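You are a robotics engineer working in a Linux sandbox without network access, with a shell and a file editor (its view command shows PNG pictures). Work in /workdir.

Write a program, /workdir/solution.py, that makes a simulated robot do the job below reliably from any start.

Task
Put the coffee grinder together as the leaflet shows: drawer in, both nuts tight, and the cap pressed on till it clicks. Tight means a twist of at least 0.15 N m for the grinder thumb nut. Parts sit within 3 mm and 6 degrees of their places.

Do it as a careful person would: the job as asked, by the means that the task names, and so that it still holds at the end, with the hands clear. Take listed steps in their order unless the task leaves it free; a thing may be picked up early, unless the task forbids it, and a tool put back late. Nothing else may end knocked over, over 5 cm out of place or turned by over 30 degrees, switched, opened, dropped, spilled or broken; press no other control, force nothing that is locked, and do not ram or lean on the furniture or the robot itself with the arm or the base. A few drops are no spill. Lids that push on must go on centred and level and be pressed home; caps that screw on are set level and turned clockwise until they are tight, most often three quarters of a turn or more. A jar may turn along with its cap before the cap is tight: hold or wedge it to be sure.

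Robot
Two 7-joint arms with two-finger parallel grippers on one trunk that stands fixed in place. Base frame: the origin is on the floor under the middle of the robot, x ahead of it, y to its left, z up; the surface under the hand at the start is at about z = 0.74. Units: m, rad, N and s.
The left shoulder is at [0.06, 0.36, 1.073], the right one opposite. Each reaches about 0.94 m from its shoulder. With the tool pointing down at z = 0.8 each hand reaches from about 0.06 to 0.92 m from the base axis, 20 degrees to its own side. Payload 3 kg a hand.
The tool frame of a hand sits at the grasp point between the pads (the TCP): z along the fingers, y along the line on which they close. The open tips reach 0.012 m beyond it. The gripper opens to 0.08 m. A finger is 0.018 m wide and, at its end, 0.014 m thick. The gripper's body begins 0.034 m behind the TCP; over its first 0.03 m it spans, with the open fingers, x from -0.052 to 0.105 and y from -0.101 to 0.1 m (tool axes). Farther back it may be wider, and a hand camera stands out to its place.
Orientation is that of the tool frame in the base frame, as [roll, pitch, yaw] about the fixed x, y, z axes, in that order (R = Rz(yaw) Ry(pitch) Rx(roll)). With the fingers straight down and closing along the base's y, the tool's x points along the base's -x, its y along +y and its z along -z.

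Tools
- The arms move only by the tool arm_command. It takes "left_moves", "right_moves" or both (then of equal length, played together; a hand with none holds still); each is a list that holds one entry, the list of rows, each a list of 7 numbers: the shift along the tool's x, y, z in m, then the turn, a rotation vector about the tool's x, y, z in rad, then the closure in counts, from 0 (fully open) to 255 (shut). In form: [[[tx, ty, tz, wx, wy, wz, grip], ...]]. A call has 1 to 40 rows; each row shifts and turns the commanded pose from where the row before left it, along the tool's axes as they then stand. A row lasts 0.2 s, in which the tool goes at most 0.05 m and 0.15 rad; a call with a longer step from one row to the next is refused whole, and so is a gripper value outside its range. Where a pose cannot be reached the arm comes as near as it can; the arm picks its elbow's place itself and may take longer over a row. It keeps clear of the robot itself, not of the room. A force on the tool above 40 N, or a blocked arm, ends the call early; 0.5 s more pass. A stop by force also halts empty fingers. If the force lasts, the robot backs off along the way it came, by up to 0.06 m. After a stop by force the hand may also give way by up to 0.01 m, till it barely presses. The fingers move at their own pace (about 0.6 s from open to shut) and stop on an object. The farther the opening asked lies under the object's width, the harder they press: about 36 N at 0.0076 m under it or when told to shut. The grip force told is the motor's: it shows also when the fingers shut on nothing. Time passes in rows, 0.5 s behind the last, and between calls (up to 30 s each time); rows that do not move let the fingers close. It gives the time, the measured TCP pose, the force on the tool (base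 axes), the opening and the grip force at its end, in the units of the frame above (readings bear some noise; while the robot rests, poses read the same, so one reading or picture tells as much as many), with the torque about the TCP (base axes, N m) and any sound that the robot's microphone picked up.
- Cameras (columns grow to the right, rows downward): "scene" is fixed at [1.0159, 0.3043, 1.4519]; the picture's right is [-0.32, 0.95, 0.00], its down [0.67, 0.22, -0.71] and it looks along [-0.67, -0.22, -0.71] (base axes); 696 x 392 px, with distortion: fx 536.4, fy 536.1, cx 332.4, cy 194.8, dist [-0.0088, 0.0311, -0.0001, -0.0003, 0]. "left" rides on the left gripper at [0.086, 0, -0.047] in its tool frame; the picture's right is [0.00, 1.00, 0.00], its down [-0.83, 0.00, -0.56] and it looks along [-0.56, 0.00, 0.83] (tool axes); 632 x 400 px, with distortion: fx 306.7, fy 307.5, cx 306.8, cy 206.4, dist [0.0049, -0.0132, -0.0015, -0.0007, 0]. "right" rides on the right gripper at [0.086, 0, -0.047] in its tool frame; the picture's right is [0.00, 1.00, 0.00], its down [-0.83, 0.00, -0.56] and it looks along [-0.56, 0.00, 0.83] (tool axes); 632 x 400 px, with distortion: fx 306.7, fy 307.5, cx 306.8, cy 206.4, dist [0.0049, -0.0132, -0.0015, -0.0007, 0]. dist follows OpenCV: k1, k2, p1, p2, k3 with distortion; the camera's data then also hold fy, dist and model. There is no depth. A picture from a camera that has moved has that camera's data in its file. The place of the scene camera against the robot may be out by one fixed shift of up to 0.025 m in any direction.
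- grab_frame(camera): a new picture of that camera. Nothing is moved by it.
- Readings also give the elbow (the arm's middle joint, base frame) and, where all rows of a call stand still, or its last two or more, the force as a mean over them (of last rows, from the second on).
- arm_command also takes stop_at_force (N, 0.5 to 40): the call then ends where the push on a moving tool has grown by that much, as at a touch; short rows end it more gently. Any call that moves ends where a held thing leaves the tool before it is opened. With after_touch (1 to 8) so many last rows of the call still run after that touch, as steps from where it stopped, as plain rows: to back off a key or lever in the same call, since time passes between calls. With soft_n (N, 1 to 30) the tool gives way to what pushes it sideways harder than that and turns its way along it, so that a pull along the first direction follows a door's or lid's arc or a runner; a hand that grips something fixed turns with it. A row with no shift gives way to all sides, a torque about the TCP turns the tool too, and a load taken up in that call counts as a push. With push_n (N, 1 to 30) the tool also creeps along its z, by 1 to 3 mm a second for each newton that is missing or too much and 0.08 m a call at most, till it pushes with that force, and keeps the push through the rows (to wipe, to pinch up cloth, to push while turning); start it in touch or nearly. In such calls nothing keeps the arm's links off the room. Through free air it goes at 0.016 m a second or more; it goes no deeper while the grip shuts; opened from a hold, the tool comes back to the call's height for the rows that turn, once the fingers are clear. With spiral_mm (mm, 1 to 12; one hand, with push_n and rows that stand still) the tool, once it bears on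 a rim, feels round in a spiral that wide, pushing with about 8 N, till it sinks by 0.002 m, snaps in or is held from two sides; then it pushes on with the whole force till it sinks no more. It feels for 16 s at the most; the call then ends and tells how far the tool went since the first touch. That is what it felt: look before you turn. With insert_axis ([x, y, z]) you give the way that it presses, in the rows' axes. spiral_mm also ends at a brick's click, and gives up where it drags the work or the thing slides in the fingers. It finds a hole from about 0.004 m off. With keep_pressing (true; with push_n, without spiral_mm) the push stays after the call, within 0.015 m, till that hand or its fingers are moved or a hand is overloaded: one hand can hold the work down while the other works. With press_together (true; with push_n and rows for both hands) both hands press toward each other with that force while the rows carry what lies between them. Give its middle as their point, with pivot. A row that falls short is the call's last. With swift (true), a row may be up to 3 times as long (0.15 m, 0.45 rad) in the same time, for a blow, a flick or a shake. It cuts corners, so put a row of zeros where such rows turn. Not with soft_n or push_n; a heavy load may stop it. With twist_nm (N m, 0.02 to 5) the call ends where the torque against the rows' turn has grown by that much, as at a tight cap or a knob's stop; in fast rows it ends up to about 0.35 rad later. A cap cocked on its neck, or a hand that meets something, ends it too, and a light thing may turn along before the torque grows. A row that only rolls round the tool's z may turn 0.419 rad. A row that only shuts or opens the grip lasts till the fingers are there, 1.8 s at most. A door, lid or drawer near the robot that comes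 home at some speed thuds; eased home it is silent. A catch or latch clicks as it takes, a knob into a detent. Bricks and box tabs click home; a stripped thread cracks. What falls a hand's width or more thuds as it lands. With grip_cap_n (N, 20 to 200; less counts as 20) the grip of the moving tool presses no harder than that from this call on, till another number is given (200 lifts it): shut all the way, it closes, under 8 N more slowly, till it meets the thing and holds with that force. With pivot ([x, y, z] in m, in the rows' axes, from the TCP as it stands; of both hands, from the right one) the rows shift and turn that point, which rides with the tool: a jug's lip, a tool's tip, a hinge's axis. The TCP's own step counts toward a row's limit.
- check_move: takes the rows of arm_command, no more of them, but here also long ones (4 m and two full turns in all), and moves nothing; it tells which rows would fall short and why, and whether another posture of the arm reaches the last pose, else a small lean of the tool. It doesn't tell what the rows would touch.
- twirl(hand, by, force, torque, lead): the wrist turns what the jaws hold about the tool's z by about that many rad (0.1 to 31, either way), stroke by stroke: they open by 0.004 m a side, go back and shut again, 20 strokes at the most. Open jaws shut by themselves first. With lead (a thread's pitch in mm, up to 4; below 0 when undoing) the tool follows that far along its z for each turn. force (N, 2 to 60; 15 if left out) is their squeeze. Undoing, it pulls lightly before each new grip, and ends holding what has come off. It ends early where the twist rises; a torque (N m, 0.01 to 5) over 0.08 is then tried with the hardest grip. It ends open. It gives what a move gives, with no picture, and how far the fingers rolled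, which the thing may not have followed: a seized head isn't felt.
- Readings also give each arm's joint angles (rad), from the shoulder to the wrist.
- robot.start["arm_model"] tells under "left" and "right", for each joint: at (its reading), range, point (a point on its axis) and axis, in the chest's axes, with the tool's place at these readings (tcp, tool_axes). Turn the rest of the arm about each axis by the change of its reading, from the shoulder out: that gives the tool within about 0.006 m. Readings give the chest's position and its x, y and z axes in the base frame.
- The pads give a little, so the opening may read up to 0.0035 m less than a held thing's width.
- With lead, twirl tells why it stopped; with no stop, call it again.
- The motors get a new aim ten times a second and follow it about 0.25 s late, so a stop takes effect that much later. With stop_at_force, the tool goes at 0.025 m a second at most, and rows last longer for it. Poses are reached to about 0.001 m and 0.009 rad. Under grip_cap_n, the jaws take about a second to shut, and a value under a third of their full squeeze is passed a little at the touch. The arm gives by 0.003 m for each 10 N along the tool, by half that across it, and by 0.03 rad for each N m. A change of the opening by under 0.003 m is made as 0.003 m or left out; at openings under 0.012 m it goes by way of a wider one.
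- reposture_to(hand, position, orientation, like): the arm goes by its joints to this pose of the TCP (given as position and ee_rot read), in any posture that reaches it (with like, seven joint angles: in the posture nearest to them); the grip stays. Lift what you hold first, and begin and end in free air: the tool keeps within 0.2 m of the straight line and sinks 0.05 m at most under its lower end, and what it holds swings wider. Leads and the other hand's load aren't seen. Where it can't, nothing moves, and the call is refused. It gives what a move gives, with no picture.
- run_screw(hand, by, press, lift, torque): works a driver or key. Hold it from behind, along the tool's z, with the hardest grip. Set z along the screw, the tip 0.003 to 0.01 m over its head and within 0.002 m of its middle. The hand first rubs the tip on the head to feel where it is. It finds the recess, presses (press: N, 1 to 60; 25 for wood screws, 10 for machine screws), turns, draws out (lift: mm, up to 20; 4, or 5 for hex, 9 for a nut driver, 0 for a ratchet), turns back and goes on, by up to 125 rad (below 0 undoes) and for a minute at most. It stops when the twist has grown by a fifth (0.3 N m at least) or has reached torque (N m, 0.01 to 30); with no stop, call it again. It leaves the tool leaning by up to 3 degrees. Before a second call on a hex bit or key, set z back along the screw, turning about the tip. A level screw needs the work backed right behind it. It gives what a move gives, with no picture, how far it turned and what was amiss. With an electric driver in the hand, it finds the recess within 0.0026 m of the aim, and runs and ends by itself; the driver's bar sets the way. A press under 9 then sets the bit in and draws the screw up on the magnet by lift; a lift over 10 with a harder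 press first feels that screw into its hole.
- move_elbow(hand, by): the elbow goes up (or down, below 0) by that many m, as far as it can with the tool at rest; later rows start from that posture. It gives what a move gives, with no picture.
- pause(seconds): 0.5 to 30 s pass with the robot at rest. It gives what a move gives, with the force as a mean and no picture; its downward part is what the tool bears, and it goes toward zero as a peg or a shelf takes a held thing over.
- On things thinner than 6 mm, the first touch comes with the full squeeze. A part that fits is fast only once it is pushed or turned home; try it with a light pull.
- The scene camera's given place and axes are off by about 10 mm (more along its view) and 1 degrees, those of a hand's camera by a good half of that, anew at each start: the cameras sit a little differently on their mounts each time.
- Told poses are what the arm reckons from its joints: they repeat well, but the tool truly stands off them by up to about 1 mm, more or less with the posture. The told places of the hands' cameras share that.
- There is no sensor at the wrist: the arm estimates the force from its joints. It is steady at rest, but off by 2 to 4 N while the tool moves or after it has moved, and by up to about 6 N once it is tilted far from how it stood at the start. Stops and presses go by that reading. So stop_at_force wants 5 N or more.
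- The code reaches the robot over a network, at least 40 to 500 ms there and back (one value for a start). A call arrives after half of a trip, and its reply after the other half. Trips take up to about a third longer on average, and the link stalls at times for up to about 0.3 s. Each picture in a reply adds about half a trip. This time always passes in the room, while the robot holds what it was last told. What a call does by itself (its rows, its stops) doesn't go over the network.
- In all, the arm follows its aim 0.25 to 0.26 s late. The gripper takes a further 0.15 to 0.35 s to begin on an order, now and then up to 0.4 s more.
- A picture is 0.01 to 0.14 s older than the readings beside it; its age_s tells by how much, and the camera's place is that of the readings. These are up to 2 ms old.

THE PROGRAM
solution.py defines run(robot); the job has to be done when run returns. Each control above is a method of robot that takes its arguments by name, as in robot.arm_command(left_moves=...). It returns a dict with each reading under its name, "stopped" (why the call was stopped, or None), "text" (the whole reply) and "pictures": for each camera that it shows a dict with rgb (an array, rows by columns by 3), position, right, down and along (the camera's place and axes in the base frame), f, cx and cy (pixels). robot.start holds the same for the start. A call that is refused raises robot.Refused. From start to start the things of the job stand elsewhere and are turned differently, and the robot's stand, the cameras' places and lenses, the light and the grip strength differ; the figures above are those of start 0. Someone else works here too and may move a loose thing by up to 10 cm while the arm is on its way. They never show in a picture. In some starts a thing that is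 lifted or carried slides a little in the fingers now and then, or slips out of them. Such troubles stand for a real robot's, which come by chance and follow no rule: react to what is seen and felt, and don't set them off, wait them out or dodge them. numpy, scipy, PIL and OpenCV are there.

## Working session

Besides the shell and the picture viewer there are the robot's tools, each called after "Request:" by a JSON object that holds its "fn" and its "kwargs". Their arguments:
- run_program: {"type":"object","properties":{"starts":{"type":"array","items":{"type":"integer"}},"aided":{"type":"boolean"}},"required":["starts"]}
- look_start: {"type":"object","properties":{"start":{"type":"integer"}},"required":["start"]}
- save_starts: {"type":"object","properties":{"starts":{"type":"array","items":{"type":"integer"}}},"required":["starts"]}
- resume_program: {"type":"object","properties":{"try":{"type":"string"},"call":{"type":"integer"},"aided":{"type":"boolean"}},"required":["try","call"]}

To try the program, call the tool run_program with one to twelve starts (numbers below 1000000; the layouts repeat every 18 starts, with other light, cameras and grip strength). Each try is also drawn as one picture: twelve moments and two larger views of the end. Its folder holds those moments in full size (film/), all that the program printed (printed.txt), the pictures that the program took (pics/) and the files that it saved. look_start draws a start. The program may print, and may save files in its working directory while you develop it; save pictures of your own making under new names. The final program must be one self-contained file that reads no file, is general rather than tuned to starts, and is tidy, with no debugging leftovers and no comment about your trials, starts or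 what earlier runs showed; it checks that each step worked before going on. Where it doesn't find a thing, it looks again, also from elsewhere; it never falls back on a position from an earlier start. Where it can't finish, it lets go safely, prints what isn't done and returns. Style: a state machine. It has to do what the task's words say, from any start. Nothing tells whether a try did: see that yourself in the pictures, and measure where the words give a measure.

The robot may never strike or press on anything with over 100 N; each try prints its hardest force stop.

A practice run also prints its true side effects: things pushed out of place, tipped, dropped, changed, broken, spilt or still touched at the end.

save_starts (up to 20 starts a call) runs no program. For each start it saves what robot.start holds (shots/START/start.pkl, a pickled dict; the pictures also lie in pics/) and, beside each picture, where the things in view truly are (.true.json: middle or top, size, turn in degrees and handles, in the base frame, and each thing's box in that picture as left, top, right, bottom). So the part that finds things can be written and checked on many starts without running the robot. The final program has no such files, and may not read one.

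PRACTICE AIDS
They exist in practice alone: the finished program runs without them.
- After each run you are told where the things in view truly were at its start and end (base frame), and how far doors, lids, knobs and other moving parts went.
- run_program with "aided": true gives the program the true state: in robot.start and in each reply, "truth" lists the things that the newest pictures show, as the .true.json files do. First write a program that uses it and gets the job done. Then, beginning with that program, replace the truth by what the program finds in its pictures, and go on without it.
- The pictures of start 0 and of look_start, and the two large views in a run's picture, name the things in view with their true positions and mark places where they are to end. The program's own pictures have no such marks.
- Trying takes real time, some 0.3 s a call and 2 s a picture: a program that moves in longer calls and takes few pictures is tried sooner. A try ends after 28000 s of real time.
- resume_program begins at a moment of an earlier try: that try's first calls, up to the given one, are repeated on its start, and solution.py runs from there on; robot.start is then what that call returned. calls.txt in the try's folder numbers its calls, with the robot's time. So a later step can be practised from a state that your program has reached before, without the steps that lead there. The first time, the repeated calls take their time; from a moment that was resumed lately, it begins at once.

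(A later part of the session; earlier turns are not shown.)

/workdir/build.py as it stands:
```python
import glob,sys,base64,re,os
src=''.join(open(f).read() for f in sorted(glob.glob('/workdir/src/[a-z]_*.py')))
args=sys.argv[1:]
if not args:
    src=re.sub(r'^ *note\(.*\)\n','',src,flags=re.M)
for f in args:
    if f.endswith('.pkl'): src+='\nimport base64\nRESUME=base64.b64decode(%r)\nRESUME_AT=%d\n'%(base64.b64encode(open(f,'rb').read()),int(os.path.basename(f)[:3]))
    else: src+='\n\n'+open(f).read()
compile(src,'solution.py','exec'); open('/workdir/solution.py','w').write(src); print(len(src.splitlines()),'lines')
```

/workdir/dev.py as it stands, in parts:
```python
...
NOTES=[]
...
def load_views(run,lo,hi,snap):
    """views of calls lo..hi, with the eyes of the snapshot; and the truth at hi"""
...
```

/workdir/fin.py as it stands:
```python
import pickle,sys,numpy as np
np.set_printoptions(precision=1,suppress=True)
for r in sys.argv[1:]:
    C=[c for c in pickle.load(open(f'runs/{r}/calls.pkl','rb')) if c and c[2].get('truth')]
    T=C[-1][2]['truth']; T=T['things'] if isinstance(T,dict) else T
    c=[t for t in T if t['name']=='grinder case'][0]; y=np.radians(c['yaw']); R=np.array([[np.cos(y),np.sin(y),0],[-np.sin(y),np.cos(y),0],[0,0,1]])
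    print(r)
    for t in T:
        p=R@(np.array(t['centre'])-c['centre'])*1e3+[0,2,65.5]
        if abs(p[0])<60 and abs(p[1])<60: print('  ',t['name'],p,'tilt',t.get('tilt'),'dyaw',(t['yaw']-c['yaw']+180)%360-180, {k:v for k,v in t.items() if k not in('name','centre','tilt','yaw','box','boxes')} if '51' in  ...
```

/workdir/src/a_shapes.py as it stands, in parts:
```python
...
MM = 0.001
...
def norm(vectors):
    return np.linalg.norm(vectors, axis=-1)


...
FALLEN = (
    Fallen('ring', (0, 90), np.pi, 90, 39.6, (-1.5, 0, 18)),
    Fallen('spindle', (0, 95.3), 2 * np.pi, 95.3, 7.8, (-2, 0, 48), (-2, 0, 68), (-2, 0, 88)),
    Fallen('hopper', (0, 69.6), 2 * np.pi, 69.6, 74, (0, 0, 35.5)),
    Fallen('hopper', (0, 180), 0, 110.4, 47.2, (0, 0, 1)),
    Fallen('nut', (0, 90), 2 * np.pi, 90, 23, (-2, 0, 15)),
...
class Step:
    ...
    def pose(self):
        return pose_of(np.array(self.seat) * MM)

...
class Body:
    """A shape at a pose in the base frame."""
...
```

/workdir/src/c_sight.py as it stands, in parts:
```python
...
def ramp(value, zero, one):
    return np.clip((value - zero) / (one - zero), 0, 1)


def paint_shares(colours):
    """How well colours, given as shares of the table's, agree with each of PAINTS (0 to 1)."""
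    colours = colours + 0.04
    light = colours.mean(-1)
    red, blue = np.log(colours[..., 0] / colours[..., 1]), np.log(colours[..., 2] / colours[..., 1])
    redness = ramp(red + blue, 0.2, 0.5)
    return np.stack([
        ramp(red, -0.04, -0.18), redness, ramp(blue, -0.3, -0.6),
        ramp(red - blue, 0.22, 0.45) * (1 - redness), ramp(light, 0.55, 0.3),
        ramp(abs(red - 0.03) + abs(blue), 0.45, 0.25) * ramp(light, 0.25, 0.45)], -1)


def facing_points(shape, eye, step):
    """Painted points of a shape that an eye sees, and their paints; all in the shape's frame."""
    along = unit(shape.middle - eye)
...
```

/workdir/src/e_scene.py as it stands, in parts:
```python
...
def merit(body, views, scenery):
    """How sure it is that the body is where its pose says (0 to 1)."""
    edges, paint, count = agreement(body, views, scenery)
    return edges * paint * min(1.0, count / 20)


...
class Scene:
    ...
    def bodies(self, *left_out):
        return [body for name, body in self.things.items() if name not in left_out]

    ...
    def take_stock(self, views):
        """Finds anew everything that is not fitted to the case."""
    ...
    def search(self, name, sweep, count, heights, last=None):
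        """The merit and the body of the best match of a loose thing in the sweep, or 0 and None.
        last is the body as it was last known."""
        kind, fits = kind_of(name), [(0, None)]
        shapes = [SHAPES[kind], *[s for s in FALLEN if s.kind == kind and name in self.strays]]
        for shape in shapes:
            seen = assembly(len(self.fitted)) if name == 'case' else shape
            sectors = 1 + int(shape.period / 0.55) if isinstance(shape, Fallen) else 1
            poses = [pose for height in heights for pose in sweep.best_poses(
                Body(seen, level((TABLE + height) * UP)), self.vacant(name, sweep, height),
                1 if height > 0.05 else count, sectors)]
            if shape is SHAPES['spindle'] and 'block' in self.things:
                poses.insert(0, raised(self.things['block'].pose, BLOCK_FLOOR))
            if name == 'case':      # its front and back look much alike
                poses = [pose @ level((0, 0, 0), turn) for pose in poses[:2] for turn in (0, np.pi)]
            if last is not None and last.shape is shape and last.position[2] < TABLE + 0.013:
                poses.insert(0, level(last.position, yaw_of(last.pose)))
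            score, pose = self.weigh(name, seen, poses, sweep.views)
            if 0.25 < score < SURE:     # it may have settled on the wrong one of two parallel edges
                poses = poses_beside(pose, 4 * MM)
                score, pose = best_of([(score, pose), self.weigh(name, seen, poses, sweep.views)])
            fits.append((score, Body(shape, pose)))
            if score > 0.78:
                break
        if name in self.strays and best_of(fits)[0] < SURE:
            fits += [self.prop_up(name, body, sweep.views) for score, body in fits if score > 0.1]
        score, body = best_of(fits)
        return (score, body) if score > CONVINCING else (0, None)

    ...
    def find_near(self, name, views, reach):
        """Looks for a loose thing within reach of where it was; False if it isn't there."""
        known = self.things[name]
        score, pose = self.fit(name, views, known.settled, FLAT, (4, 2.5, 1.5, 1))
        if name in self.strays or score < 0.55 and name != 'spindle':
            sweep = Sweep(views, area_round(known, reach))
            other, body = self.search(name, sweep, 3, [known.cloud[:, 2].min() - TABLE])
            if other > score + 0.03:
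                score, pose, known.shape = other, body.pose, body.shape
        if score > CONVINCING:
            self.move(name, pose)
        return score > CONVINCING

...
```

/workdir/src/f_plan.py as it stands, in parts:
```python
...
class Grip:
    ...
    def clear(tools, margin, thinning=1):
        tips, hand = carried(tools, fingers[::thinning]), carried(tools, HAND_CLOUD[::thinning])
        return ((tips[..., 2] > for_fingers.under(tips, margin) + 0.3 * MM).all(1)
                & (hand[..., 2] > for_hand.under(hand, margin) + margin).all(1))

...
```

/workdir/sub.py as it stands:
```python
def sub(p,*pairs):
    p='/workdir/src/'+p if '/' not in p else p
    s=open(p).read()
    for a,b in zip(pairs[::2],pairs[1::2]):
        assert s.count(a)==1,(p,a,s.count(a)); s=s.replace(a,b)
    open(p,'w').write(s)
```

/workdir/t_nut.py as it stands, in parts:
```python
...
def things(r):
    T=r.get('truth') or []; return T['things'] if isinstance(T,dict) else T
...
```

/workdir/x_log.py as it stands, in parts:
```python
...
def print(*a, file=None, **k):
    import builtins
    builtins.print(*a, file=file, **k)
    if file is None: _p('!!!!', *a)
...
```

```bash
cd /workdir; ./lg 031_start114 232 275 | cut -c1-170 | grep -v elbow; cat src/f_plan.py | sed -n 1,330p
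```

```text
233 fit case 0.67 [338.1 -40 740.5 0 0 33.6] | [0.1 -0.7 -1.] tilt 0 dyaw -0.6
233 twist 0.35 3.9 0 22.5 44.7
235 feel short 0.1 [-1.2 0.1 -0.5] gap 36.5 z 166.3
235 == check nut 1 t 481.1 real 1588
236 fit case 0.66 [337.9 -40.2 740.5 0 0 33.4] | [0.2 -0.5 -1.] tilt 0 dyaw -0.4
236 fit nut 1 0.65 [296.2 -67.7 860.3 0.1 0.7 33.4] | [0.7 -0.3 -0.3] tilt 0
236 CHECK nut 1 [0.1 0 -0.1 0.2 0.6 0.]
236 CHECK nut 1 [0.1 0 -0.1 0.2 0.6 0.]
236 == choose nut 1 t 481.1 real 1590
236 !!!! nut 2: the nut has to be set right on the table first
236 == pick nut 2 t 481.1 real 1590
236 plan left tilt 15 tip 0 drop 0 cost 0.3 [494. -148. 740 0 0 0.]
238 fit nut 2 0.02 [479.2 -86.2 740 0 0 -170.6] | [-52.2 -18.8 -0.1] tilt 0
238 !!!! nut 2: the nut is not where it was
238 == recover nut 2 t 486.4 real 1598
239 feel short -0.8 [-1.2 0.1 -0.6] gap 36.5 z 117.6
239 == survey nut 2 t 489.9 real 1603
263 == choose nut 2 t 541.9 real 1738
263 !!!! nut 2: the nut has to be set right on the table first
263 == pick nut 2 t 541.9 real 1739
263 plan right tilt 42 tip 0 drop 0 cost 0.8 [494. -148. 740 0 0 0.]
266 fit nut 2 0.38 [427.1 -105.7 740 0 0 -6.] | [-1.1 0.7 -0.1] tilt 0
266 shift [1.1 0 -0.]
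268 feel short -0.0 [-1.5 -0.5 2.7] gap 37.4 z 18.3
269 fit nut 2 0.62 [427.2 -105.6 740 0 0 -8.7] | [-1.2 0.6 -0.1] tilt 0
269 miss [-0.3 0.2 0.3]
272 == set_down nut 2 t 586.7 real 1847
274 held nut 2 0.56 [0.1 0 0 0 -0.1 0.] | [-0.8 1. -0.6] tilt 0
275 feel short -0.3 [-2.1 -0.1 3.] gap 22.4 z 22.4


# ---------------------------------------------------------------------------------------------
# Choosing grasps and places
# ---------------------------------------------------------------------------------------------

@dataclass(frozen=True)
class Grip:
    """How a kind of part is held (mm, degrees)."""
    width: float
    spots: tuple            # where the pads' middle may lie, in the part's frame
    lowest: float           # the fingertips stay above this height of the part
    headings: tuple = (0,)  # 0: the fingers close along the part's y; 90: along its x
    tilts: tuple = (0, 15, 30, 42)
    drops: tuple = (0,)     # heights above its seat at which it may be let go
    leans: tuple = (0,)     # sideways leans of the hand, which then holds the part by two edges
    skew: float = 0         # the closing fingers swing the part round by so much, either way

    def opening(self, room):
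        return float(np.clip((self.width + room + 0.4 * self.skew) * MM, 0.02, FULL_GAP))

    def swings(self):
        spot = np.array(self.spots[0]) * MM
        return [pose_of(spot, (0, 0, np.radians(skew))) @ pose_of(-spot)
                for skew in {self.skew, -self.skew}]

    def grasps(self, middle):
        """Tool poses in the part's frame, each with a cost for how far it is from upright."""
        angles = map(np.radians, (self.leans, self.tilts, self.headings))
        for lean, tilt, heading, (x, y, z) in itertools.product(*angles, self.spots):
            tips = (12 - PAD_MIDDLE) * np.cos(tilt) + 9 * abs(np.sin(tilt))
            pads = tool_pose(np.array([x, y, max(z, self.lowest + tips)]) * MM, heading, tilt)
            leaning = pose_of(middle, (lean, 0, 0)) @ pose_of(-middle)
            grasp = leaning @ pads @ pose_of((0, 0, -PAD_MIDDLE * MM))
            yield grasp, max(tilt, -5 * tilt) + 5 * abs(lean)


GRIPS = {
    'case': Grip(39.5, ((0, -40, 68), (0, 41, 68)), 62, (0, 180), (0, 12)),
    'drawer': Grip(55, ((0, 12, 27), (0, 20, 27)), 19, (90, 270)),
    'ring': Grip(39.6, ((0, 0, 19),), 13.5, drops=(0, 4)),
    'spindle': Grip(7.8, ((0, 0, 80),), 60),
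    'hopper': Grip(74, ((0, 0, 35.5),), 20, tilts=(30, 36, 42, 48), drops=(0, 4, 8)),
    'bridge': Grip(20, ((0, 0, 6), (19, 0, 6), (-19, 0, 6), (0, 0, 7.5)), 0, tilts=(0, 18),
                   drops=(0, 8, 11), leans=(0, 7, -7, 19, -19)),
    'nut': Grip(23, ((0, 0, 10),), 3),
    'spacer': Grip(18, ((0, 0, 12),), 3),
    'crank': Grip(18.6, ((0, 0, 11.5),), 5.5, tuple(range(0, 360, 30)), (0, 20, 36)),
    'cap': Grip(18, ((0, 0, 8),), 1.5),
}
# For moves on the table there are further grips, to get a part away from beside something tall.
TABLE_GRIPS = {kind: [replace(grip, tilts=tuple({0, 15, -12, -16, -20, *grip.tilts}), drops=(0,))]
               for kind, grip in GRIPS.items()}
TABLE_GRIPS['drawer'].append(Grip(7.6, ((0, -3.8, 34),), 28, (0, 180), (0,)))
TABLE_GRIPS['bridge'].append(Grip(20, tuple((x, 0, 6) for x in (20, -20, 32, -32, 44, -44)), 1.2,
                                  (0, 180), (-12, 0, 20, 35)))
KNOB = Grip(27.2, ((70, 0, 28),), 10, (0, 180, 20, 200, -20, 160), (0, 20, 36))     # of the crank
MOVE_COST = 5               # of a move that is no step of the leaflet
CASE_DRIFT = 4 * MM         # the case may come to stand this far from where it was meant to
CAMERA = np.array([0.086, 0, -0.047])
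PAD_MIDDLE = 6      # mm beyond the TCP
HOVER = 0.05        # m above a grasp or a seat, from where the camera takes aim
DRAWER_LIFT = 1.5 * MM      # the drawer goes in this far above the floor of its opening
DRAWER_OUT = 90 * MM        # and sets out from this far before its seat
LANE = grid(spread(-0.033, 0.033, 0.006), spread(-0.119, -0.015, 0.006), [0]).reshape(-1, 3)
PUSH_ROOM = 10 * MM         # the fingers that push it home come down this far before its knob
SHOVE_GAP = 0.07            # of the fingers that push the case,
SHOVE_ROOM = 0.02           # which come down this far before its wall


def drawer_stop(grasp):
    """How far before its seat the drawer has to be let go, for the fingers to clear the case."""
    return grasp[1, 3] + 20 * MM


def likenesses(shape):
    """The turns about its own z that leave a shape as it is."""
    return np.array([level((0, 0, 0), yaw)
                     for yaw in np.arange(0, 2 * np.pi - 0.01, shape.period or np.radians(7.5))])


def cloud_of(solids, step):
    return np.vstack([solid.surface(step) for solid in solids])


@functools.cache
def finger_cloud(gap):
    return cloud_of(finger_boxes(gap), 4 * MM)


def carried(tools, points):
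    """Points of the tool frame, for each of several tool poses."""
    columns = np.c_[points, np.ones(len(points))].T.astype(np.float32)
    return (tools[:, :3].astype(np.float32) @ columns).transpose(0, 2, 1)


HAND_CLOUD = np.vstack([cloud_of(HAND_SOLIDS[:4], 5 * MM), cloud_of(HAND_SOLIDS[4:], 12 * MM)])
# Balls that cover the elbow and the forearm, which bows out beside the wrist: how far each lies
# along the forearm, the elbow's axis and the wrist's axis, and its radius.
LINK_BALLS = np.array([
    (0, -0.06, 0, 0.08), (0, 0.06, 0, 0.08), (0.15, 0, 0, 0.065), (0.3, 0, 0, 0.065),
    (0.45, 0, 0.01, 0.065), (0.6, 0, 0.06, 0.045), (0.72, 0, 0.075, 0.04), (0.85, 0, 0.08, 0.045),
    (1, 0, 0.08, 0.06), (1, 0, 0, 0.07)])
UNDERSIDE = unit(grid(spread(-1, 1, 0.5), spread(-1, 1, 0.5), [-1, -0.25]).reshape(-1, 3))
MARGIN_COSTS = ((12 * MM, 0.4), (6 * MM, 0.8), (3 * MM, 1.8), (1.5 * MM, np.inf))


def link_centres(arm, joints):
    """The centres of LINK_BALLS for rows of joint angles."""
    _, pivots, axes = arm.forward(joints)
    along, across, aside, _ = LINK_BALLS.T[..., None]
    return (pivots[:, 3:4] * (1 - along) + pivots[:, 4:5] * along
            + axes[:, 3:4] * across - arm.side * axes[:, 5:6] * aside)


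def hand_costs(tools, gaps, for_fingers, for_hand):
    """The cost of each tool pose by how narrowly the hand clears things; inf where it doesn't."""
    fingers = np.vstack([finger_cloud(gap) for gap in gaps])

    def clear(tools, margin, thinning=1):
        tips, hand = carried(tools, fingers[::thinning]), carried(tools, HAND_CLOUD[::thinning])
        return ((tips[..., 2] > for_fingers.under(tips, margin) + 0.3 * MM).all(1)
                & (hand[..., 2] > for_hand.under(hand, margin) + margin).all(1))

    costs = np.where(clear(tools, 1.5 * MM, 13), 0, np.inf)
    tight = np.flatnonzero(costs == 0)
    for margin, cost in MARGIN_COSTS:
        tight = tight[~clear(tools[tight], margin)]
        costs[tight] += cost
    sight = carried(tools, np.linspace(CAMERA, (0, 0, 0), 16)[:-3])
    sight[..., 2] += HOVER * np.linspace(1, 0, 16)[:-3]
    return costs + 3 * (sight[..., 2] < for_fingers.under(sight, 3 * MM)).any(1)


def corner_costs(arm, tools, porches, relief):
    """The further costs of tool poses beside the other arm's base, with the slanting ways out."""
    ways = np.linspace(raised(tools, 0.02), porches, 8).reshape(-1, 4, 4)
    costs = hand_costs(ways, (0.04,), relief, relief).reshape(8, -1).max(0)
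    outline = cloud_of([HAND_SOLIDS[0], *HAND_SOLIDS[3:]], 12 * MM)
    gaps = norm(carried(tools, outline)[..., :2] - arm.neighbour).min(1)
    possible = (gaps > 0.1) & (tools[:, 2, 3] < TABLE + 0.05)
    return np.where(possible, costs + 3 + 100 * np.maximum(0.115 - gaps, 0), np.inf)


def arm_costs(arm, tools, relief):
    """The cost of each tool pose by how easily the arm reaches it and the way up from it."""
    above = arm.porches(tools)
    above[:, 2, 3] = np.maximum(tools[:, 2, 3] + HOVER, TABLE + 0.22)
    joints, room = arm.solve(np.concatenate([tools, above]))
    centres = link_centres(arm, joints)
    links = centres[:, :, None] + LINK_BALLS[:, 3, None, None] * UNDERSIDE
    room[(links[..., 2] < relief.under(links, 15 * MM) + 0.01).any((1, 2))] = -1
    berths = norm(centres[..., :2] - arm.neighbour).min(1).reshape(2, -1)
    room = np.where((berths[0] > 0.14) & (berths[1] > 0.28), room.reshape(2, -1).min(0), -1)
    costs = 3 * np.maximum(0.55 - room, 0) + 0.04 * abs(joints[:len(tools), 6] + 0.8)
    cramped = (room > 0.12) & (above[:, 1, 3] != tools[:, 1, 3])
    if cramped.any():
        costs[cramped] += corner_costs(arm, tools[cramped], above[cramped], relief)
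    for tool in arm.shunned:
        alike = abs(wrap(heading_of(tools) - heading_of(tool))) < 0.4
        costs += (norm(tools[:, :2, 3] - tool[:2, 3]) < 0.15) * np.where(alike, 2, 1)
    return np.where(room > 0.12, costs, np.inf)


def stance_costs(tools, gaps, arms, relief, for_hand=None):
    """The costs of an array of tool poses, for each arm. The first of the arms is preferred."""
    flat = tools.reshape(-1, 4, 4)
    costs = np.tile(hand_costs(flat, gaps, relief, for_hand or relief), (len(arms), 1))
    clear = np.isfinite(costs[0])
    for rank, arm in enumerate(arms if clear.any() else ()):
        costs[rank, clear] += arm_costs(arm, flat[clear], relief) + 0.4 * rank
    return costs.reshape(len(arms), *tools.shape[:-2])


@dataclass
class Plan:
    """How one part is taken from where it is to where it goes."""
    name: str
    arm: Arm
    grip: Grip
    grasp: np.ndarray       # the tool in the part's frame
    pick_turn: np.ndarray   # which likeness of the part is meant where it stands,
    put_turn: np.ndarray    # and which where it goes
    drop: float
    cost: float


class Handling:
    """The ways to handle one thing with one grip, among the other things."""

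    def __init__(self, name, things, ground, arms, grip):
        self.name, self.arms, self.grip = name, arms, grip
        self.body = things[name]
        self.others = ground.plus([body for other, body in things.items() if other != name])
        self.put_turns = likenesses(self.body.shape)
        self.turns = np.vstack([self.put_turns @ swing for swing in grip.swings()])
        self.grasps, self.slants = map(np.array, zip(*grip.grasps(self.body.shape.middle)))

    def costs(self, poses, turns, room, for_hand=None):
        """The costs of holding it at these poses, turned so: by arm, pose, grasp and turn."""
        tools = np.reshape(poses, (-1, 1, 1, 4, 4)) @ turns @ self.grasps[:, None]
        gaps = self.grip.opening(room), self.grip.width * MM
        costs = stance_costs(tools, gaps, self.arms, self.others, for_hand)
        return costs + self.slants[:, None] / 2

    def picks(self, poses=None):
        return self.costs(self.body.pose if poses is None else poses, self.turns, 14)

    def puts(self, goal):
        """The costs of letting it go at the goal: by arm, drop, grasp and likeness."""
        drops = np.array(self.grip.drops)
        poses = [raised(goal, drop * MM) for drop in drops]
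        there = self.others.plus([Body(self.body.shape, goal)])
        return self.costs(poses, self.put_turns, 8, there) + 0.08 * drops[:, None, None]

    def rightings(self, goal):
        """The costs of setting it, a fallen part, down at the goal so that it comes to its next
        rest. It may be let go some degrees short of that, to settle by itself."""
        shape = self.body.shape
        yaws, shorts = grid(np.radians(np.arange(0, 360, 20)), (0, 6, 12, 18)).reshape(-1, 2).T
        self.put_turns = np.array([level((0, 0, 0), yaw) @ shape.turned(0, short - shape.tip)
                                   for yaw, short in zip(yaws, shorts)])
        return self.costs(goal, self.put_turns, 8) + 0.15 * shorts

    def slides(self, seat):
        """The costs of sliding it, a drawer, toward its seat and pushing it home."""
        ways = [[seat @ pose_of((0, -out, DRAWER_LIFT)) @ grasp
                 for out in (DRAWER_OUT, drawer_stop(grasp))] for grasp in self.grasps]
        gaps = self.grip.opening(8), self.grip.width * MM
        costs = stance_costs(np.array(ways), gaps, self.arms, self.others).mean(2) + self.slants / 2
        blocked = (self.others.under(place(seat, LANE), 6 * MM).max() > TABLE + 6 * MM
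                   or np.isinf(plan_push(seat, 0.045, self.others, self.arms)[0]))
        return costs[:, None, :, None] + (np.inf if blocked else 0)

    def plan(self, puts):
        """The best plan to take it from where it is to one of these puts, or None."""
        picks = self.picks() if np.isfinite(puts.min()) else puts[:, :1]
        costs = picks.min(3) + puts.min(3)
        arm, drop, grasp = np.unravel_index(costs.argmin(), costs.shape)
        if np.isinf(costs.min()):
            return None
        pick_turn = self.turns[picks[arm, 0, grasp].argmin()]
        put_turn = self.put_turns[puts[arm, drop, grasp].argmin()]
        return Plan(self.name, self.arms[arm], self.grip, self.grasps[grasp], pick_turn, put_turn,
                    self.grip.drops[drop] * MM, costs.min())


def plan_push(seat, out, relief, arms):
    """How shut fingers push the drawer in from so far out: the cost, the arm and the tool's pose
    in the drawer's frame."""
    pushes = np.array([tool_pose((0, -0.036, 0.022), *np.radians(angles))
                       for angles in ((90, 0), (270, 0), (270, 15), (270, 30), (90, -15))])
    stages = np.array([seat @ pose_of((0, y, 0)) @ pushes for y in (-out - PUSH_ROOM, 0)])
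    costs = stance_costs(stages, (0,), arms, relief).mean(1)
    which, push = np.unravel_index(costs.argmin(), costs.shape)
    return costs.min(), arms[which], pushes[push]


def plan_knob(pose, scene, arms):
    """How the fingers straddle the knob of a crank at this pose: the cost, the arm and the tool's
    pose in the crank's frame."""
    grasps, slants = map(np.array, zip(*KNOB.grasps(SHAPES['crank'].middle)))
    gaps = KNOB.width * MM, KNOB.opening(30)
    costs = stance_costs(pose @ grasps, gaps, arms, scene.relief('crank'), scene.relief()) + slants
    which, grasp = np.unravel_index(costs.argmin(), costs.shape)
    return costs.min(), arms[which], grasps[grasp]


def seating(step, things, ground, arms):
    """The handling of a step's part, and the costs of its puts at its seat."""
    kind, case = kind_of(step.name), things['case']
    seat = level(case.position, yaw_of(case.pose)) @ step.pose
    grip = GRIPS[kind]
    if kind in ('nut', 'cap'):      # these are turned or pressed along the tool's axis
        grip = replace(grip, tilts=(0,))
    handling = Handling(step.name, things, ground, arms, grip)
    return handling, handling.slides(seat) if kind == 'drawer' else handling.puts(seat)


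def table_handlings(name, things, ground, arms):
    shape, grips = things[name].shape, TABLE_GRIPS[kind_of(name)]
    if isinstance(shape, Fallen):
        tilts = (*range(-35, -10, 3), 0, 20, *range(35, 75, 3))
        across = Grip(shape.width, shape.spots[:1], 1.5, (0, 180), tilts)
        grips = [across, replace(across, tilts=(0, 20, 40), leans=(10, -10, 20, -20))]
        length = shape.solids[0].corners[:, 1].max() / MM
        if shape.period and length < 30:    # a short one can be taken by its ends, too
            middle = place(shape.lie, np.array([0, 0, length / 2]) * MM) / MM + (0, 0, 3)
            grips.append(Grip(length, (tuple(middle),), 1.5, (90, 270), (-12, 0, 20, 40)))
        grips += [replace(across, spots=(spot,), tilts=(-12, 0, 20, 40), leans=leans, skew=skew)
                  for skew, leans in ((0, (0, 15, -15)), (20, (0,)), (40, (0,)), (55, (0,)))
                  for spot in shape.spots if shape.width + 0.4 * skew < 66]
    return [Handling(name, things, ground, arms, grip) for grip in grips]


def plan_table_move(name, things, ground, goal, arms):
    """A plan to stand a thing elsewhere on the table, with the first grip that serves, or None."""
    plans = (way.plan(way.puts(goal)) for way in table_handlings(name, things, ground, arms))
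    return next(filter(None, plans), None)


def room_on_table(scene, bodies):
    """On the relief's grid, the distance to the table's edge, its clutter or one of the bodies."""
    free = scene.ground.plus(bodies).heights < TABLE + MM
    free &= cv2.erode(scene.table, disc(6 * MM)) > 0
    return cv2.distanceTransform(free.astype(np.uint8), cv2.DIST_L2, 5) * Relief.CELL


def free_places(shape, room, arms):
    """Poses at which a shape has room on the table, spot by spot, the most promising first."""
    spots = Relief.points()[::8, ::8][room[::8, ::8] > 0.02]
    centred = np.array([level((0, 0, 0), yaw) @ pose_of(-shape.middle * [1, 1, 0])
                        for yaw in np.arange(0, shape.period - 0.01, np.pi / 6)] or [np.eye(4)])
    outlines = carried(centred, shape.cloud[::1 + len(shape.cloud) // 150])
    gaps = room[Relief.cells(spots[:, None, None] + outlines)].min(2)
    far = np.sort([norm(spots[:, :2] - arm.shoulder[:2]) for arm in arms], 0)
    costs = 30 * np.maximum(0.06 - gaps.max(1), 0) + far[1] + 10 * np.maximum(far[0] - 0.68, 0)
    costs[(gaps.max(1) < 0.012) | (far[0] > 0.8)] = np.inf
    while np.isfinite(costs.min(initial=np.inf)):
        best = costs.argmin()
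        yield np.array([shifted(pose, spots[best]) for pose in centred[gaps[best] >= 0.012]])
        costs[norm(spots - spots[best]) < 0.04] = np.inf


def plan_aside(then, puts, now, later, scene, arms):
    """Where to stand a part, from among things as they are now, so that it can then be taken to
    one of these puts among things as they will be later. Returns the cost of both moves and that
    goal, or None."""
    ways = table_handlings(then.name, now, scene.ground, arms)
    firsts = [(way, way.picks().min(3)) for way in ways]
```

```bash
cd /workdir; cp -r src src_bak9; PYTHONPATH=/workdir python3 - <<'P'
from sub import sub
sub('c_sight.py','''    redness = ramp(red + blue, 0.2, 0.5)
    return np.stack([
        ramp(red, -0.04, -0.18), redness, ramp(blue, -0.3, -0.6),
        ramp(red - blue, 0.22, 0.45) * (1 - redness), ramp(light, 0.55, 0.3),
        ramp(abs(red - 0.03) + abs(blue), 0.45, 0.25) * ramp(light, 0.25, 0.45)], -1)
''','''    redness = ramp(red + blue, 0.2, 0.5)
    grey = ramp(abs(red - 0.03) + abs(blue), 0.45, 0.25) * ramp(light, 0.25, 0.45)
    # From some sides, bare metal mirrors the room in a dull brown.
    dull = ramp(abs(red - 0.22) + abs(blue + 0.2), 0.28, 0.14) * ramp(light, 0.13, 0.22)
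    return np.stack([
        ramp(red, -0.04, -0.18), redness, ramp(blue, -0.3, -0.6),
        ramp(red - blue, 0.22, 0.45) * (1 - redness), ramp(light, 0.55, 0.3),
        np.maximum(grey, 0.85 * dull)], -1)
''')
sub('e_scene.py','''            fits.append((score, Body(shape, pose)))
            if score > 0.78:
''','''            fits.append((score, Body(shape, pose)))
            if last is not None and last.shape is shape and pose is not None:
                fits.append((score + 0.06 * (norm(last.position - pose[:3, 3]) < 3 * MM), fits[-1][1]))
            if score > 0.78:
''')
P
grep -n "class Body" -A32 src/*.py | head -60
```

```text
src/a_shapes.py:347:class Body:
src/a_shapes.py-348-    """A shape at a pose in the base frame."""
src/a_shapes.py-349-    shape: Shape
src/a_shapes.py-350-    pose: np.ndarray
src/a_shapes.py-351-
src/a_shapes.py-352-    @property
src/a_shapes.py-353-    def position(self):
src/a_shapes.py-354-        return self.pose[:3, 3]
src/a_shapes.py-355-
src/a_shapes.py-356-    @property
src/a_shapes.py-357-    def middle(self):
src/a_shapes.py-358-        return place(self.pose, self.shape.middle)
src/a_shapes.py-359-
src/a_shapes.py-360-    @property
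src/a_shapes.py-361-    def cloud(self):
src/a_shapes.py-362-        return place(self.pose, self.shape.cloud)
src/a_shapes.py-363-
src/a_shapes.py-364-    @property
src/a_shapes.py-365-    def leans(self):
src/a_shapes.py-366-        return self.pose[2, 2] < np.cos(np.radians(3))
src/a_shapes.py-367-
src/a_shapes.py-368-    @property
src/a_shapes.py-369-    def settled(self):
src/a_shapes.py-370-        """Its pose without the slight tilt that fitting leaves; a real lean is kept."""
src/a_shapes.py-371-        return self.pose if self.leans else level(self.position, yaw_of(self.pose))
src/a_shapes.py-372-
src/a_shapes.py-373-    def hides(self, points, eye):
src/a_shapes.py-374-        """Which of the points this body keeps the eye from seeing."""
src/a_shapes.py-375-        toward = unit(eye - points)
src/a_shapes.py-376-        near = norm(np.cross(self.middle - points, toward)) < self.shape.radius + MM
src/a_shapes.py-377-        hidden = np.zeros(len(points), bool)
src/a_shapes.py-378-        if near.any():
src/a_shapes.py-379-            reach, _ = self.shape.hit(place(inverse(self.pose), points[near]),
```

```bash
cd /workdir; PYTHONPATH=/workdir python3 - <<'P'
from sub import sub
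sub('e_scene.py','''            fits.append((score, Body(shape, pose)))
            if last is not None and last.shape is shape and pose is not None:
                fits.append((score + 0.06 * (norm(last.position - pose[:3, 3]) < 3 * MM), fits[-1][1]))
''','''            if score and last is not None and last.shape is shape:      # likelier to lie as it did
                score += 0.06 * (norm(last.position - pose[:3, 3]) < 3 * MM)
            fits.append((score, Body(shape, pose)))
''')
P
cat > t_116.py <<'P'
from dev import *
import time
for lo,hi,snap in ((247,271,'244_recover'),(277,302,'275_recover')):
    sc,arms,views,T=load_views('031_start116',lo,hi,snap); sc.strays.add('nut 2'); NOTES.clear()
    t=time.time(); sc.take_stock(views); print(time.time()-t)
    for n,b in sc.things.items():
        if n not in sc.fitted: print(' ',n,FALLEN.index(b.shape) if b.shape in FALLEN else '',b.position*1e3,round(merit(b,views,sc.bodies(n)),2))
for c,snap in ((273,'271_pick'),(275,'273_pick'),(309,'307_pick'),(341,'339_pick')):
    sc,arms,views,T=load_views('031_start116',c,c,snap); ok=sc.find_near('nut 2',views,.03); b=sc.things['nut 2']
    print(c,ok,FALLEN.index(b.shape) if b.shape in FALLEN else '',b.position*1e3,round(merit(b,views,sc.bodies('nut 2')),2))
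P
OMP_NUM_THREADS=1 python3 - < t_116.py
```

```text
97.066969871521
  rest  [345.98 -54.95 740.  ] 0.67
  case  [504.49  23.67 740.  ] 0.58
  block  [656.06 -18.27 740.  ] 0.64
  crank  [285.53 131.24 740.02] 0.69
  cap  [509.67 149.76 740.  ] 0.7
  spacer  [400.91  57.83 740.  ] 0.56
  nut 2  [606.86 122.23 740.  ] 0.57
106.00976634025574
  rest  [345.98 -54.95 740.  ] 0.66
  case  [504.77  23.82 740.  ] 0.59
  block  [655.89 -18.12 740.  ] 0.66
  crank  [285.7  131.32 740.02] 0.7
  cap  [509.38 149.72 740.  ] 0.68
  spacer  [401.18  58.12 740.  ] 0.57
  nut 2 5 [606.95 122.2  740.  ] 0.55
273 True 5 [607.16 121.72 740.  ] 0.79
275 True  [607.1  122.35 740.  ] 0.72
309 True 5 [606.87 122.83 740.  ] 0.63
341 True 5 [605.73 122.4  740.  ] 0.72
```

```bash
cd /workdir; PYTHONPATH=/workdir python3 - <<'P'
from sub import sub
sub('e_scene.py','''            if other > score + 0.03:
''','''            if body and other > score + (0.03 if body.shape is known.shape else 0.14):
''')
P
sed -i 's/^for lo,hi,snap in ((247.*/for lo,hi,snap in ():/' t_116.py; OMP_NUM_THREADS=1 python3 - < t_116.py; python3 build.py x_log.py runs/031_start116/snaps/271_choose.pkl; sed -n 268,274p runs/031_start116/calls.txt | cut -c1-120
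```

```text
273 True 5 [607.16 121.72 740.  ] 0.79
275 True 5 [607.41 122.39 740.  ] 0.68
309 True 5 [606.87 122.83 740.  ] 0.63
341 True 5 [605.73 122.4  740.  ] 0.72
2742 lines
268 580.9 s arm_command
269 581.1 s grab_frame
270 584.2 s arm_command
271 584.5 s grab_frame
272 620.0 s arm_command
273 620.3 s grab_frame
274 631.5 s arm_command
```

Request:
{"fn": "resume_program", "kwargs": {"try": "031_start116", "call": 271, "aided": true}}

```text
start 116: the program ran to its end; ended at 895 s after 153 calls; force stops 0; side effects: none; picture: runs/032_start116/film.png
truly, at the start (base frame, m): grinder case middle [0.5, 0.017, 0.805], turned -173.0 degrees; grounds drawer middle [0.367, 0.209, 0.758], turned -101.0 degrees; grinder spindle middle [0.657, -0.018, 0.798], turned 177.0 degrees; brass hopper middle [0.718, 0.085, 0.758], turned -120.0 degrees; green bridge middle [0.347, -0.055, 0.756], turned -176.0 degrees; black spacer middle [0.402, 0.058, 0.75], turned -178.0 degrees; grinder crank middle [0.317, 0.11, 0.759], turned -34.0 degrees; grinder thumb nut middle [0.355, 0.036, 0.747], turned 4.0 degrees; grinder thumb nut middle [0.636, 0.108, 0.747], turned -113.0 degrees; red dome cap middle [0.511, 0.15, 0.748], turned 132.0 degrees; grinder leaflet middle [0.517, -0.193, 0.873], turned -179.0 degrees; box leaflet middle [0.58, -0.406, 0.873], turned 0.0 degrees; spindle block middle [0.657, -0.018, 0.75], turned 177.0 degrees; bridge rest middle [0.347, -0.055, 0.746], turned -176.0 degrees; enamel clock face middle [0.845, -0.225, 0.754], turned 180.0 degrees; dial rest middle [0.845, -0.225, 0.746], turned 180.0 degrees
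truly, at the end (base frame, m): grinder case middle [0.507, 0.011, 0.805], turned -177.0 degrees; grounds drawer middle [0.504, 0.042, 0.768], turned -177.0 degrees; grinding ring middle [0.508, 0.013, 0.812], turned -3.0 degrees; grinder spindle middle [0.506, 0.012, 0.853], turned 168.0 degrees; brass hopper middle [0.507, 0.012, 0.83], turned 104.0 degrees; green bridge middle [0.507, 0.013, 0.856], turned -176.0 degrees; black spacer middle [0.506, 0.012, 0.87], turned 92.0 degrees; grinder crank middle [0.467, 0.01, 0.896], turned -177.0 degrees; grinder thumb nut middle [0.557, 0.016, 0.867], turned 73.0 degrees; grinder thumb nut middle [0.457, 0.01, 0.867], turned -147.0 degrees; red dome cap middle [0.504, 0.011, 0.905], turned 115.0 degrees
nut 2: the nut lies otherwise than it did
nut 2: the nut has to be set right on the table first
nut 2: the nut has to be set right on the table first
```

```bash
cd /workdir; ls runs | tail -3; ./lg 032_start116 271 320 | cut -c1-150 | grep -v elbow | head -60; grep -E 'FAULT|leant' runs/032_start116/log.txt | head; python3 fin.py 032_start116; grep -n "0.14))" src/e_scene.py; grep -n "dull" src/c_sight.py
```

```text
031_start116
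031_start117
032_start116
271 == choose nut 2 t 584.5 real 1241
271 == pick nut 2 t 584.5 real 1241
271 plan left tilt -0 tip 0 drop 0 cost 0.4 
273 fit nut 2 0.53 [607.5 122. 740 0 0 -0.8] 
273 shift [0.4 -0.9 -0.]
273 !!!! nut 2: the nut lies otherwise than it did
273 == choose nut 2 t 590.1 real 1254
273 !!!! nut 2: the nut has to be set right on the table first
273 == pick nut 2 t 590.1 real 1258
273 plan left tilt 44 tip 72 drop 0 cost 3.6 [674. 92. 740 0 0 0.]
275 fit nut 2~5 0.74 [607.2 122.4 740 0 0 5.] 
275 shift [0.1 1. -0.]
277 feel short -1.6 [0.8 -0.1 -3.5] gap 36.7 z 18.1
278 fit nut 2~5 0.71 [607.4 122.5 740 0 0 3.] 
278 miss [-0.2 -0.1 -0.6]
281 == set_down nut 2 t 608.1 real 1301
283 held nut 2~5 0.51 [-1.9 -0.1 -1.1 0 0.7 0.] | [0.9 0.2 0.4] tilt 107
284 feel short 0.0 [-1.7 1.1 -1.] gap 21.9 z 27.6
285 feel short 1.3 [-1.5 0.9 1.7] gap 21.9 z 23.9
288 fit nut 2 0.19 [672. 98.9 740.1 0 0 111.1] | [9. -1.9 4.9] tilt 90
288 == choose nut 2 t 619.8 real 1346
288 !!!! nut 2: the nut has to be set right on the table first
288 == pick nut 2 t 619.8 real 1349
288 plan right tilt -20 tip 72 drop 0 cost 6.1 [446. 200 740 0 0 0.]
293 fit nut 2~4 0.73 [681.6 98. 740.6 0 0 -81.4] | [-0.6 -1. 0.2] tilt 90 dyaw -87.6
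293 shift [1. 1.9 0.6]
294 fit nut 2~4 0.72 [681.6 97.5 741. 0 0 -81.5] | [-0.6 -0.5 -0.2] tilt 90 dyaw -87.5
294 shift [0 -0.5 0.4]
296 feel short 0.2 [0.9 0.8 1.9] gap 37.0 z 20.5
297 fit nut 2~4 0.58 [681.5 97.3 741.2 0 0 -80.] | [-0.5 -0.3 -0.4] tilt 90 dyaw -89.0
297 miss [0.3 0.3 0.2]
300 == set_down nut 2 t 649.9 real 1419
302 held nut 2~4 0.75 [-0.2 -0.2 0.1 0 0.1 0.] | [0.6 -0.2 -0.3] tilt 18 dyaw -80.2
303 feel short 0.5 [0.5 -1.1 -1.] gap 22.4 z 25.8
304 feel short 0.0 [1.2 -0.4 2.7] gap 22.4 z 20.8
307 fit nut 2 0.92 [442.2 200 740 0 0 -0.6] | [0.8 0 -0.] tilt 0
307 == choose nut 2 t 662.1 real 1463
307 == pick nut 2 t 662.1 real 1463
307 plan right tilt -0 tip 0 drop 0 cost 0.4 
309 fit nut 2 0.79 [443.1 199.9 740 0 0 1.4] | [-0.1 0.1 -0.1] tilt 0
309 shift [1. 0 0.]
311 feel short 0.0 [1.3 -0.1 1.4] gap 37.5 z 16.2
312 fit nut 2 0.61 [443.1 200.5 740.2 0 0 2.] | [-0.1 -0.5 -0.3] tilt 0
312 miss [-0.6 -0.2 -0.1]
315 == insert nut 2 t 674.9 real 1497
317 held nut 2 0.91 [0.1 0.1 0 0 0 -0.] | [-0.7 -1.2 0.] tilt 0
317 fit case 0.73 [505.7 24. 740.1 0 0 -165.9] | [-0.2 -0.1 -0.6] tilt 0 dyaw -0.1
318 feel short 0.3 [-0.5 0.3 1.1] gap 23.0 z 152.3
319 held nut 2 0.94 [0 0 0 0 0 0.] | [-0.5 -1.4 -0.3] tilt 0
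319 fit case 0.81 [505.6 24. 740.1 0 0 -166.] | [-0.1 -0.1 -0.6] tilt 0 dyaw -0.0
320 feel short 0.2 [0 0.2 0.2] gap 23.0 z 149.0
032_start116
   grinder case [ 0.   2.  65.5] tilt 0 dyaw 0.0 
   grounds drawer [  1.4 -29.1  28.5] tilt 0 dyaw 0.0 
   grinding ring [-1.1  0.1 72.5] tilt 0 dyaw 174.0 
   grinder spindle [  0.9   0.9 113.5] tilt 2 dyaw -15.0 
   brass hopper [-0.1  1.  90.5] tilt 0 dyaw -79.0 
   green bridge [ -0.1   0.  116.5] tilt 0 dyaw 1.0 
   black spacer [  0.9   0.9 130.5] tilt 3 dyaw -91.0 
   grinder crank [ 40.    0.9 156.5] tilt 5 dyaw 0.0 
   grinder thumb nut [-50.2  -0.4 127.5] tilt 0 dyaw -110.0 
   grinder thumb nut [ 50.    0.4 127.5] tilt 0 dyaw 30.0 
   red dome cap [  3.    1.8 165.5] tilt 2 dyaw -68.0 
21:    # From some sides, bare metal mirrors the room in a dull brown.
22:    dull = ramp(abs(red - 0.22) + abs(blue + 0.2), 0.28, 0.14) * ramp(light, 0.13, 0.22)
26:        np.maximum(grey, 0.85 * dull)], -1)
```

```bash
cd /workdir; for r in runs/027_* runs/028_start11 runs/029_* runs/030_* runs/031_* runs/032_*; do echo "$(basename $r)"; grep -E 'CHECK (ring|spindle|bridge|spacer|crank|cap)' $r/log.txt | awk '{k=$3" "$4; sub(/\[.*/,"",k); a[k]=$0; if(!(k in o)){o[k]=++n; ord[n]=k}} END{for(i=1;i<=n;i++) print "    "a[ord[i]]}' | sed 's/  */ /g' | cut -c1-80 | tr '\n' '|' | sed 's/CHECK//g'; echo; done
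```

```text
027_start77
 88  ring False [ 0.3 0.2 -0.8 -0.5 0.3 -0.1]| 106  spindle False [-0.2 -0.2 -0.5 -0.2 -0.3 -0. ]| 147  bridge False [-0.8 -0.5 0.1 -0.5 -0. -0.4]| 309  spacer False [-0.1 -0.3 0.7 0.1 -0.1 0. ]| 364  crank False [-0.7 0.3 -0.1 -0.2 -0.1 0.4]| 388  cap True [-1.5 0.2 0.2 -0.5 -2.2 -0. ]| 390  crank turn 0.5528755914071302 [-1.5 0.5 -0.2 0.3 -1.1 1.4]|
027_start78
 108  ring False [-0.3 -0. -1.1 0. -0.3 0.1]| 126  spindle False [-0. 0.5 -1. -0. -0.2 0. ]|
027_start81
 156  ring False [-0. 0.1 -0.7 -0.7 -0.5 0. ]| 177  spindle False [ 0.3 -0.1 -1. 0.1 0.2 -0. ]| 220  bridge False [ 0.6 -0.6 0.7 -0.4 0.2 -0.4]|
027_start83
 112  ring False [-0. 0.1 -0.6 -0.2 0.4 0. ]| 209  spindle False [-0.1 0.3 -0.6 0.1 -0. -0. ]| 256  bridge False [ 0.1 0.7 -0.1 -0.6 -0.4 0. ]| 380  spacer False [0.4 0. 1.4 0.2 0.5 0.1]| 398  crank False [-0.2 1.1 1.5 -0.3 0.2 -0.1]| 421  cap True [-0.6 0.3 1.7 -0.3 -0.7 -0. ]| 423  crank turn 0.7219993316345814 [-0.5 1.2 2.2 0.1 0. -0.1]|
027_start84
 95  ring False [ 0.4 -0.1 -0.8 -0.1 0.6 0.1]| 113  spindle False [ 0. -0.3 -0.7 0.1 -0. -0. ]| 154  bridge False [-0.7 -0.8 0.1 0.6 -0.8 0. ]| 301  spacer False [-0.2 -0.2 -1.1 0.4 -0.8 0. ]| 319  crank False [-0.3 -1.3 1.4 -0.1 -0.5 -0.1]| 342  cap True [-0.4 0.2 0. -0. -0.1 -0. ]| 344  crank turn 0.6871044776263999 [-0.3 0.2 0.5 -0.3 0.6 0. ]|
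027_start86
 170  ring False [-0.2 0.1 -0.9 -0. -0.3 -0.1]| 188  spindle False [-0.1 -0.3 -0.5 0.1 -0.2 -0. ]| 231  bridge False [ 0.1 -0.2 0.6 0.2 -0.5 0.3]| 371  spacer False [-0.2 -0.3 1.1 1.2 -1.1 0.1]| 389  crank False [-0.4 -0.2 -0.2 0. -0.9 0.1]| 412  cap True [-0.4 -0.9 0.7 1. -1. 0. ]| 424  crank turn 0.6523429552164843 [-0.2 -1. 1.5 0.3 0.5 1.3]|
028_start11
 111  ring False [-0.1 0.1 -1.2 -0.1 -0.1 -0. ]| 129  spindle False [ 0.3 -0.2 -0.9 -0. 0.1 0. ]| 210  bridge False [ 0.3 -0.7 -0.1 0.5 -0.2 0.1]| 429  spacer False [ 0.3 -0.3 1.1 0.1 0.1 -0. ]| 447  crank False [-0.9 -0.7 1.8 0.6 0.1 -0.5]| 470  cap True [ 0.2 -0.2 2.2 0.1 -0.1 0. ]| 472  crank turn 0.7100240820396955 [-0.4 -0.6 1.9 -0.7 1.3 -1.2]|
029_start24
 466  cap True [-0. -0. 0.5 -0.1 -0. -0. ]| 478  crank turn 0.579956784069763 [ 0.4 -0.5 -0.4 -1.4 0. -0.2]|
030_start16
 254  bridge False [ 0. 0.2 0.4 -0.2 0. 0.3]| 388  spacer False [ 0.2 0.1 -0.3 -0. 0.3 0. ]| 406  crank False [-0.5 0.2 1.1 -0.3 -0.3 -0.3]| 432  cap True [-0.3 0.2 1.9 -0. 0.1 -0. ]| 434  crank turn 0.6408118365867147 [-0.6 1. 2.1 -0.2 0.8 -1.7]|
031_start109
 109  ring [-0.5 0.3 -0.8 -0.7 -0.9 0.9]| 127  spindle [ 0.1 0.1 0.2 0. 0.3 -0. ]| 172  bridge [ 0.1 0.2 0.2 -1.1 0. -0.5]| 314  spacer [-0. 0.1 -0. -0.3 -0.1 -0. ]| 332  crank [-0.2 0.5 1.3 -0.1 0.9 1. ]| 359  cap [-0. 1.6 1.3 -2. -0.1 -0. ]| 371  crank turn 0.567396003860131 [-0.8 1.4 1.6 -0.2 0. -0.8]|
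031_start111
 136  ring [ 0. -0.1 -0.7 0.5 -0.3 -0. ]| 156  spindle [ 0.1 0.4 0.3 -0.1 0. -0. ]| 201  bridge [-0.2 0.6 0.3 -0.1 0. 0.1]| 375  spacer [-0.1 0.1 -0.4 -0.5 -0.2 0. ]| 430  crank [-0.3 0.8 0.9 -0.7 0.5 0.9]| 511  cap [ 0. 0.5 0.3 -0. -0. -0. ]| 514  crank turn 0.8517382575839154 [-0.2 1. 0.6 0.2 -0.5 1.1]|
031_start114
 123  ring [ 0.6 0.1 -0.5 -0.5 0.8 0.7]| 141  spindle [ 0.2 -0.3 -0.2 0. -0. -0. ]| 182  bridge [-0.4 -0.6 0.7 -1. -1.1 0.4]| 351  spacer [ 0.2 -0. -0.5 -0. -0. -0. ]| 370  crank [-0.8 0.2 -0. 0.5 -0.5 -0.5]| 395  cap [ 0.1 -0.4 1.8 0.3 0.3 -0. ]| 397  crank turn 0.6461459676685755 [ 0.1 -1. 1.9 0.2 0.4 0.2]|
031_start115
 108  ring [-0. 0.3 -0.9 -0.4 -0. -0. ]| 126  spindle [-0.1 -0.4 -0.4 -0.2 -0.1 -0. ]| 222  bridge [-0.6 0. 0.6 0.2 -0.4 -0.1]| 371  spacer [-0.3 -0.3 1.3 0.2 -0.4 0. ]| 390  crank [-1.2 0. 1.4 -0.9 0.9 0. ]| 413  cap [-0.6 0.2 0.9 -0.2 -1.1 -0. ]| 415  crank turn 0.8261596060282738 [-0.1 -0.2 1.4 -0.3 -1.3 1.5]|
031_start116
 122  ring [-0.1 -0.3 -1.2 0.5 0. -0.2]| 140  spindle [ 0. 0.2 -0.8 -0.1 0. 0. ]| 181  bridge [-0.3 0.6 -0.1 0. -0.3 -0. ]|
031_start117
 104  ring [-0.2 0.4 -0.8 -0.6 -0.3 0.8]| 122  spindle [ 0.1 -0.6 -0.2 0.1 0. 0. ]| 166  bridge [ 0.1 -0.2 0.3 -0.7 0.2 -0. ]| 336  spacer [ 0.7 -0.8 1.2 0.6 0.2 0.1]| 369  crank [ 0.4 -0.4 0.7 1.4 0.8 0.7]| 392  cap [0. 0.2 1.3 0.4 0.1 0. ]| 394  crank turn 0.6206238274182114 [ 0.2 0.2 1.7 -0.1 0.6 -0.8]|
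032_start116
 377  spacer [ 0.7 0.1 -0.3 -0.3 0.6 0. ]| 397  crank [-0.4 0.5 0.9 -0.1 -0.3 0.1]| 421  cap [ 0.2 -0.1 2.1 -0. -0.1 0. ]| 423  crank turn 0.6333531955273826 [-0.4 1.2 2. 0.1 1.7 -0.3]|
```

```bash
cd /workdir; python3 - <<'P'
import pickle,numpy as np,json
C=[c for c in pickle.load(open('runs/032_start116/calls.pkl','rb')) if c and c[2].get('truth')]
T=C[-1][2]['truth']; T=T['things'] if isinstance(T,dict) else T
for t in T:
    if t['name'] in('red dome cap','grinder case','grinder spindle','grinder crank'): print(t)
P
ls start0 start0/pics; cat start0/pics/000_scene.true.json 2>/dev/null | head -c 1500; ls shots/0 shots/0/pics
```

```text
{'name': 'grinder case', 'centre': [0.507, 0.011, 0.805], 'size': [0.128, 0.124, 0.131], 'yaw': -177.0, 'tilt': 0, 'foot_top_z': [0.74, 0.871]}
{'name': 'grinder spindle', 'centre': [0.506, 0.012, 0.853], 'size': [0.026, 0.026, 0.104], 'yaw': 168.0, 'tilt': 2, 'foot_top_z': [0.8, 0.905]}
{'name': 'grinder crank', 'centre': [0.467, 0.01, 0.896], 'size': [0.093, 0.027, 0.038], 'yaw': -177.0, 'tilt': 5, 'foot_top_z': [0.873, 0.919]}
{'name': 'red dome cap', 'centre': [0.504, 0.011, 0.905], 'size': [0.018, 0.018, 0.016], 'yaw': 115.0, 'tilt': 2, 'foot_top_z': [0.897, 0.913]}
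start0:
pics

start0/pics:
000_left.json
000_left.png
000_right.json
000_right.png
000_scene.json
000_scene.png
shots/0:
pics
start.pkl

shots/0/pics:
000_left.json
000_left.png
000_left.true.json
000_right.json
000_right.png
000_right.true.json
000_scene.json
000_scene.png
000_scene.true.json
```

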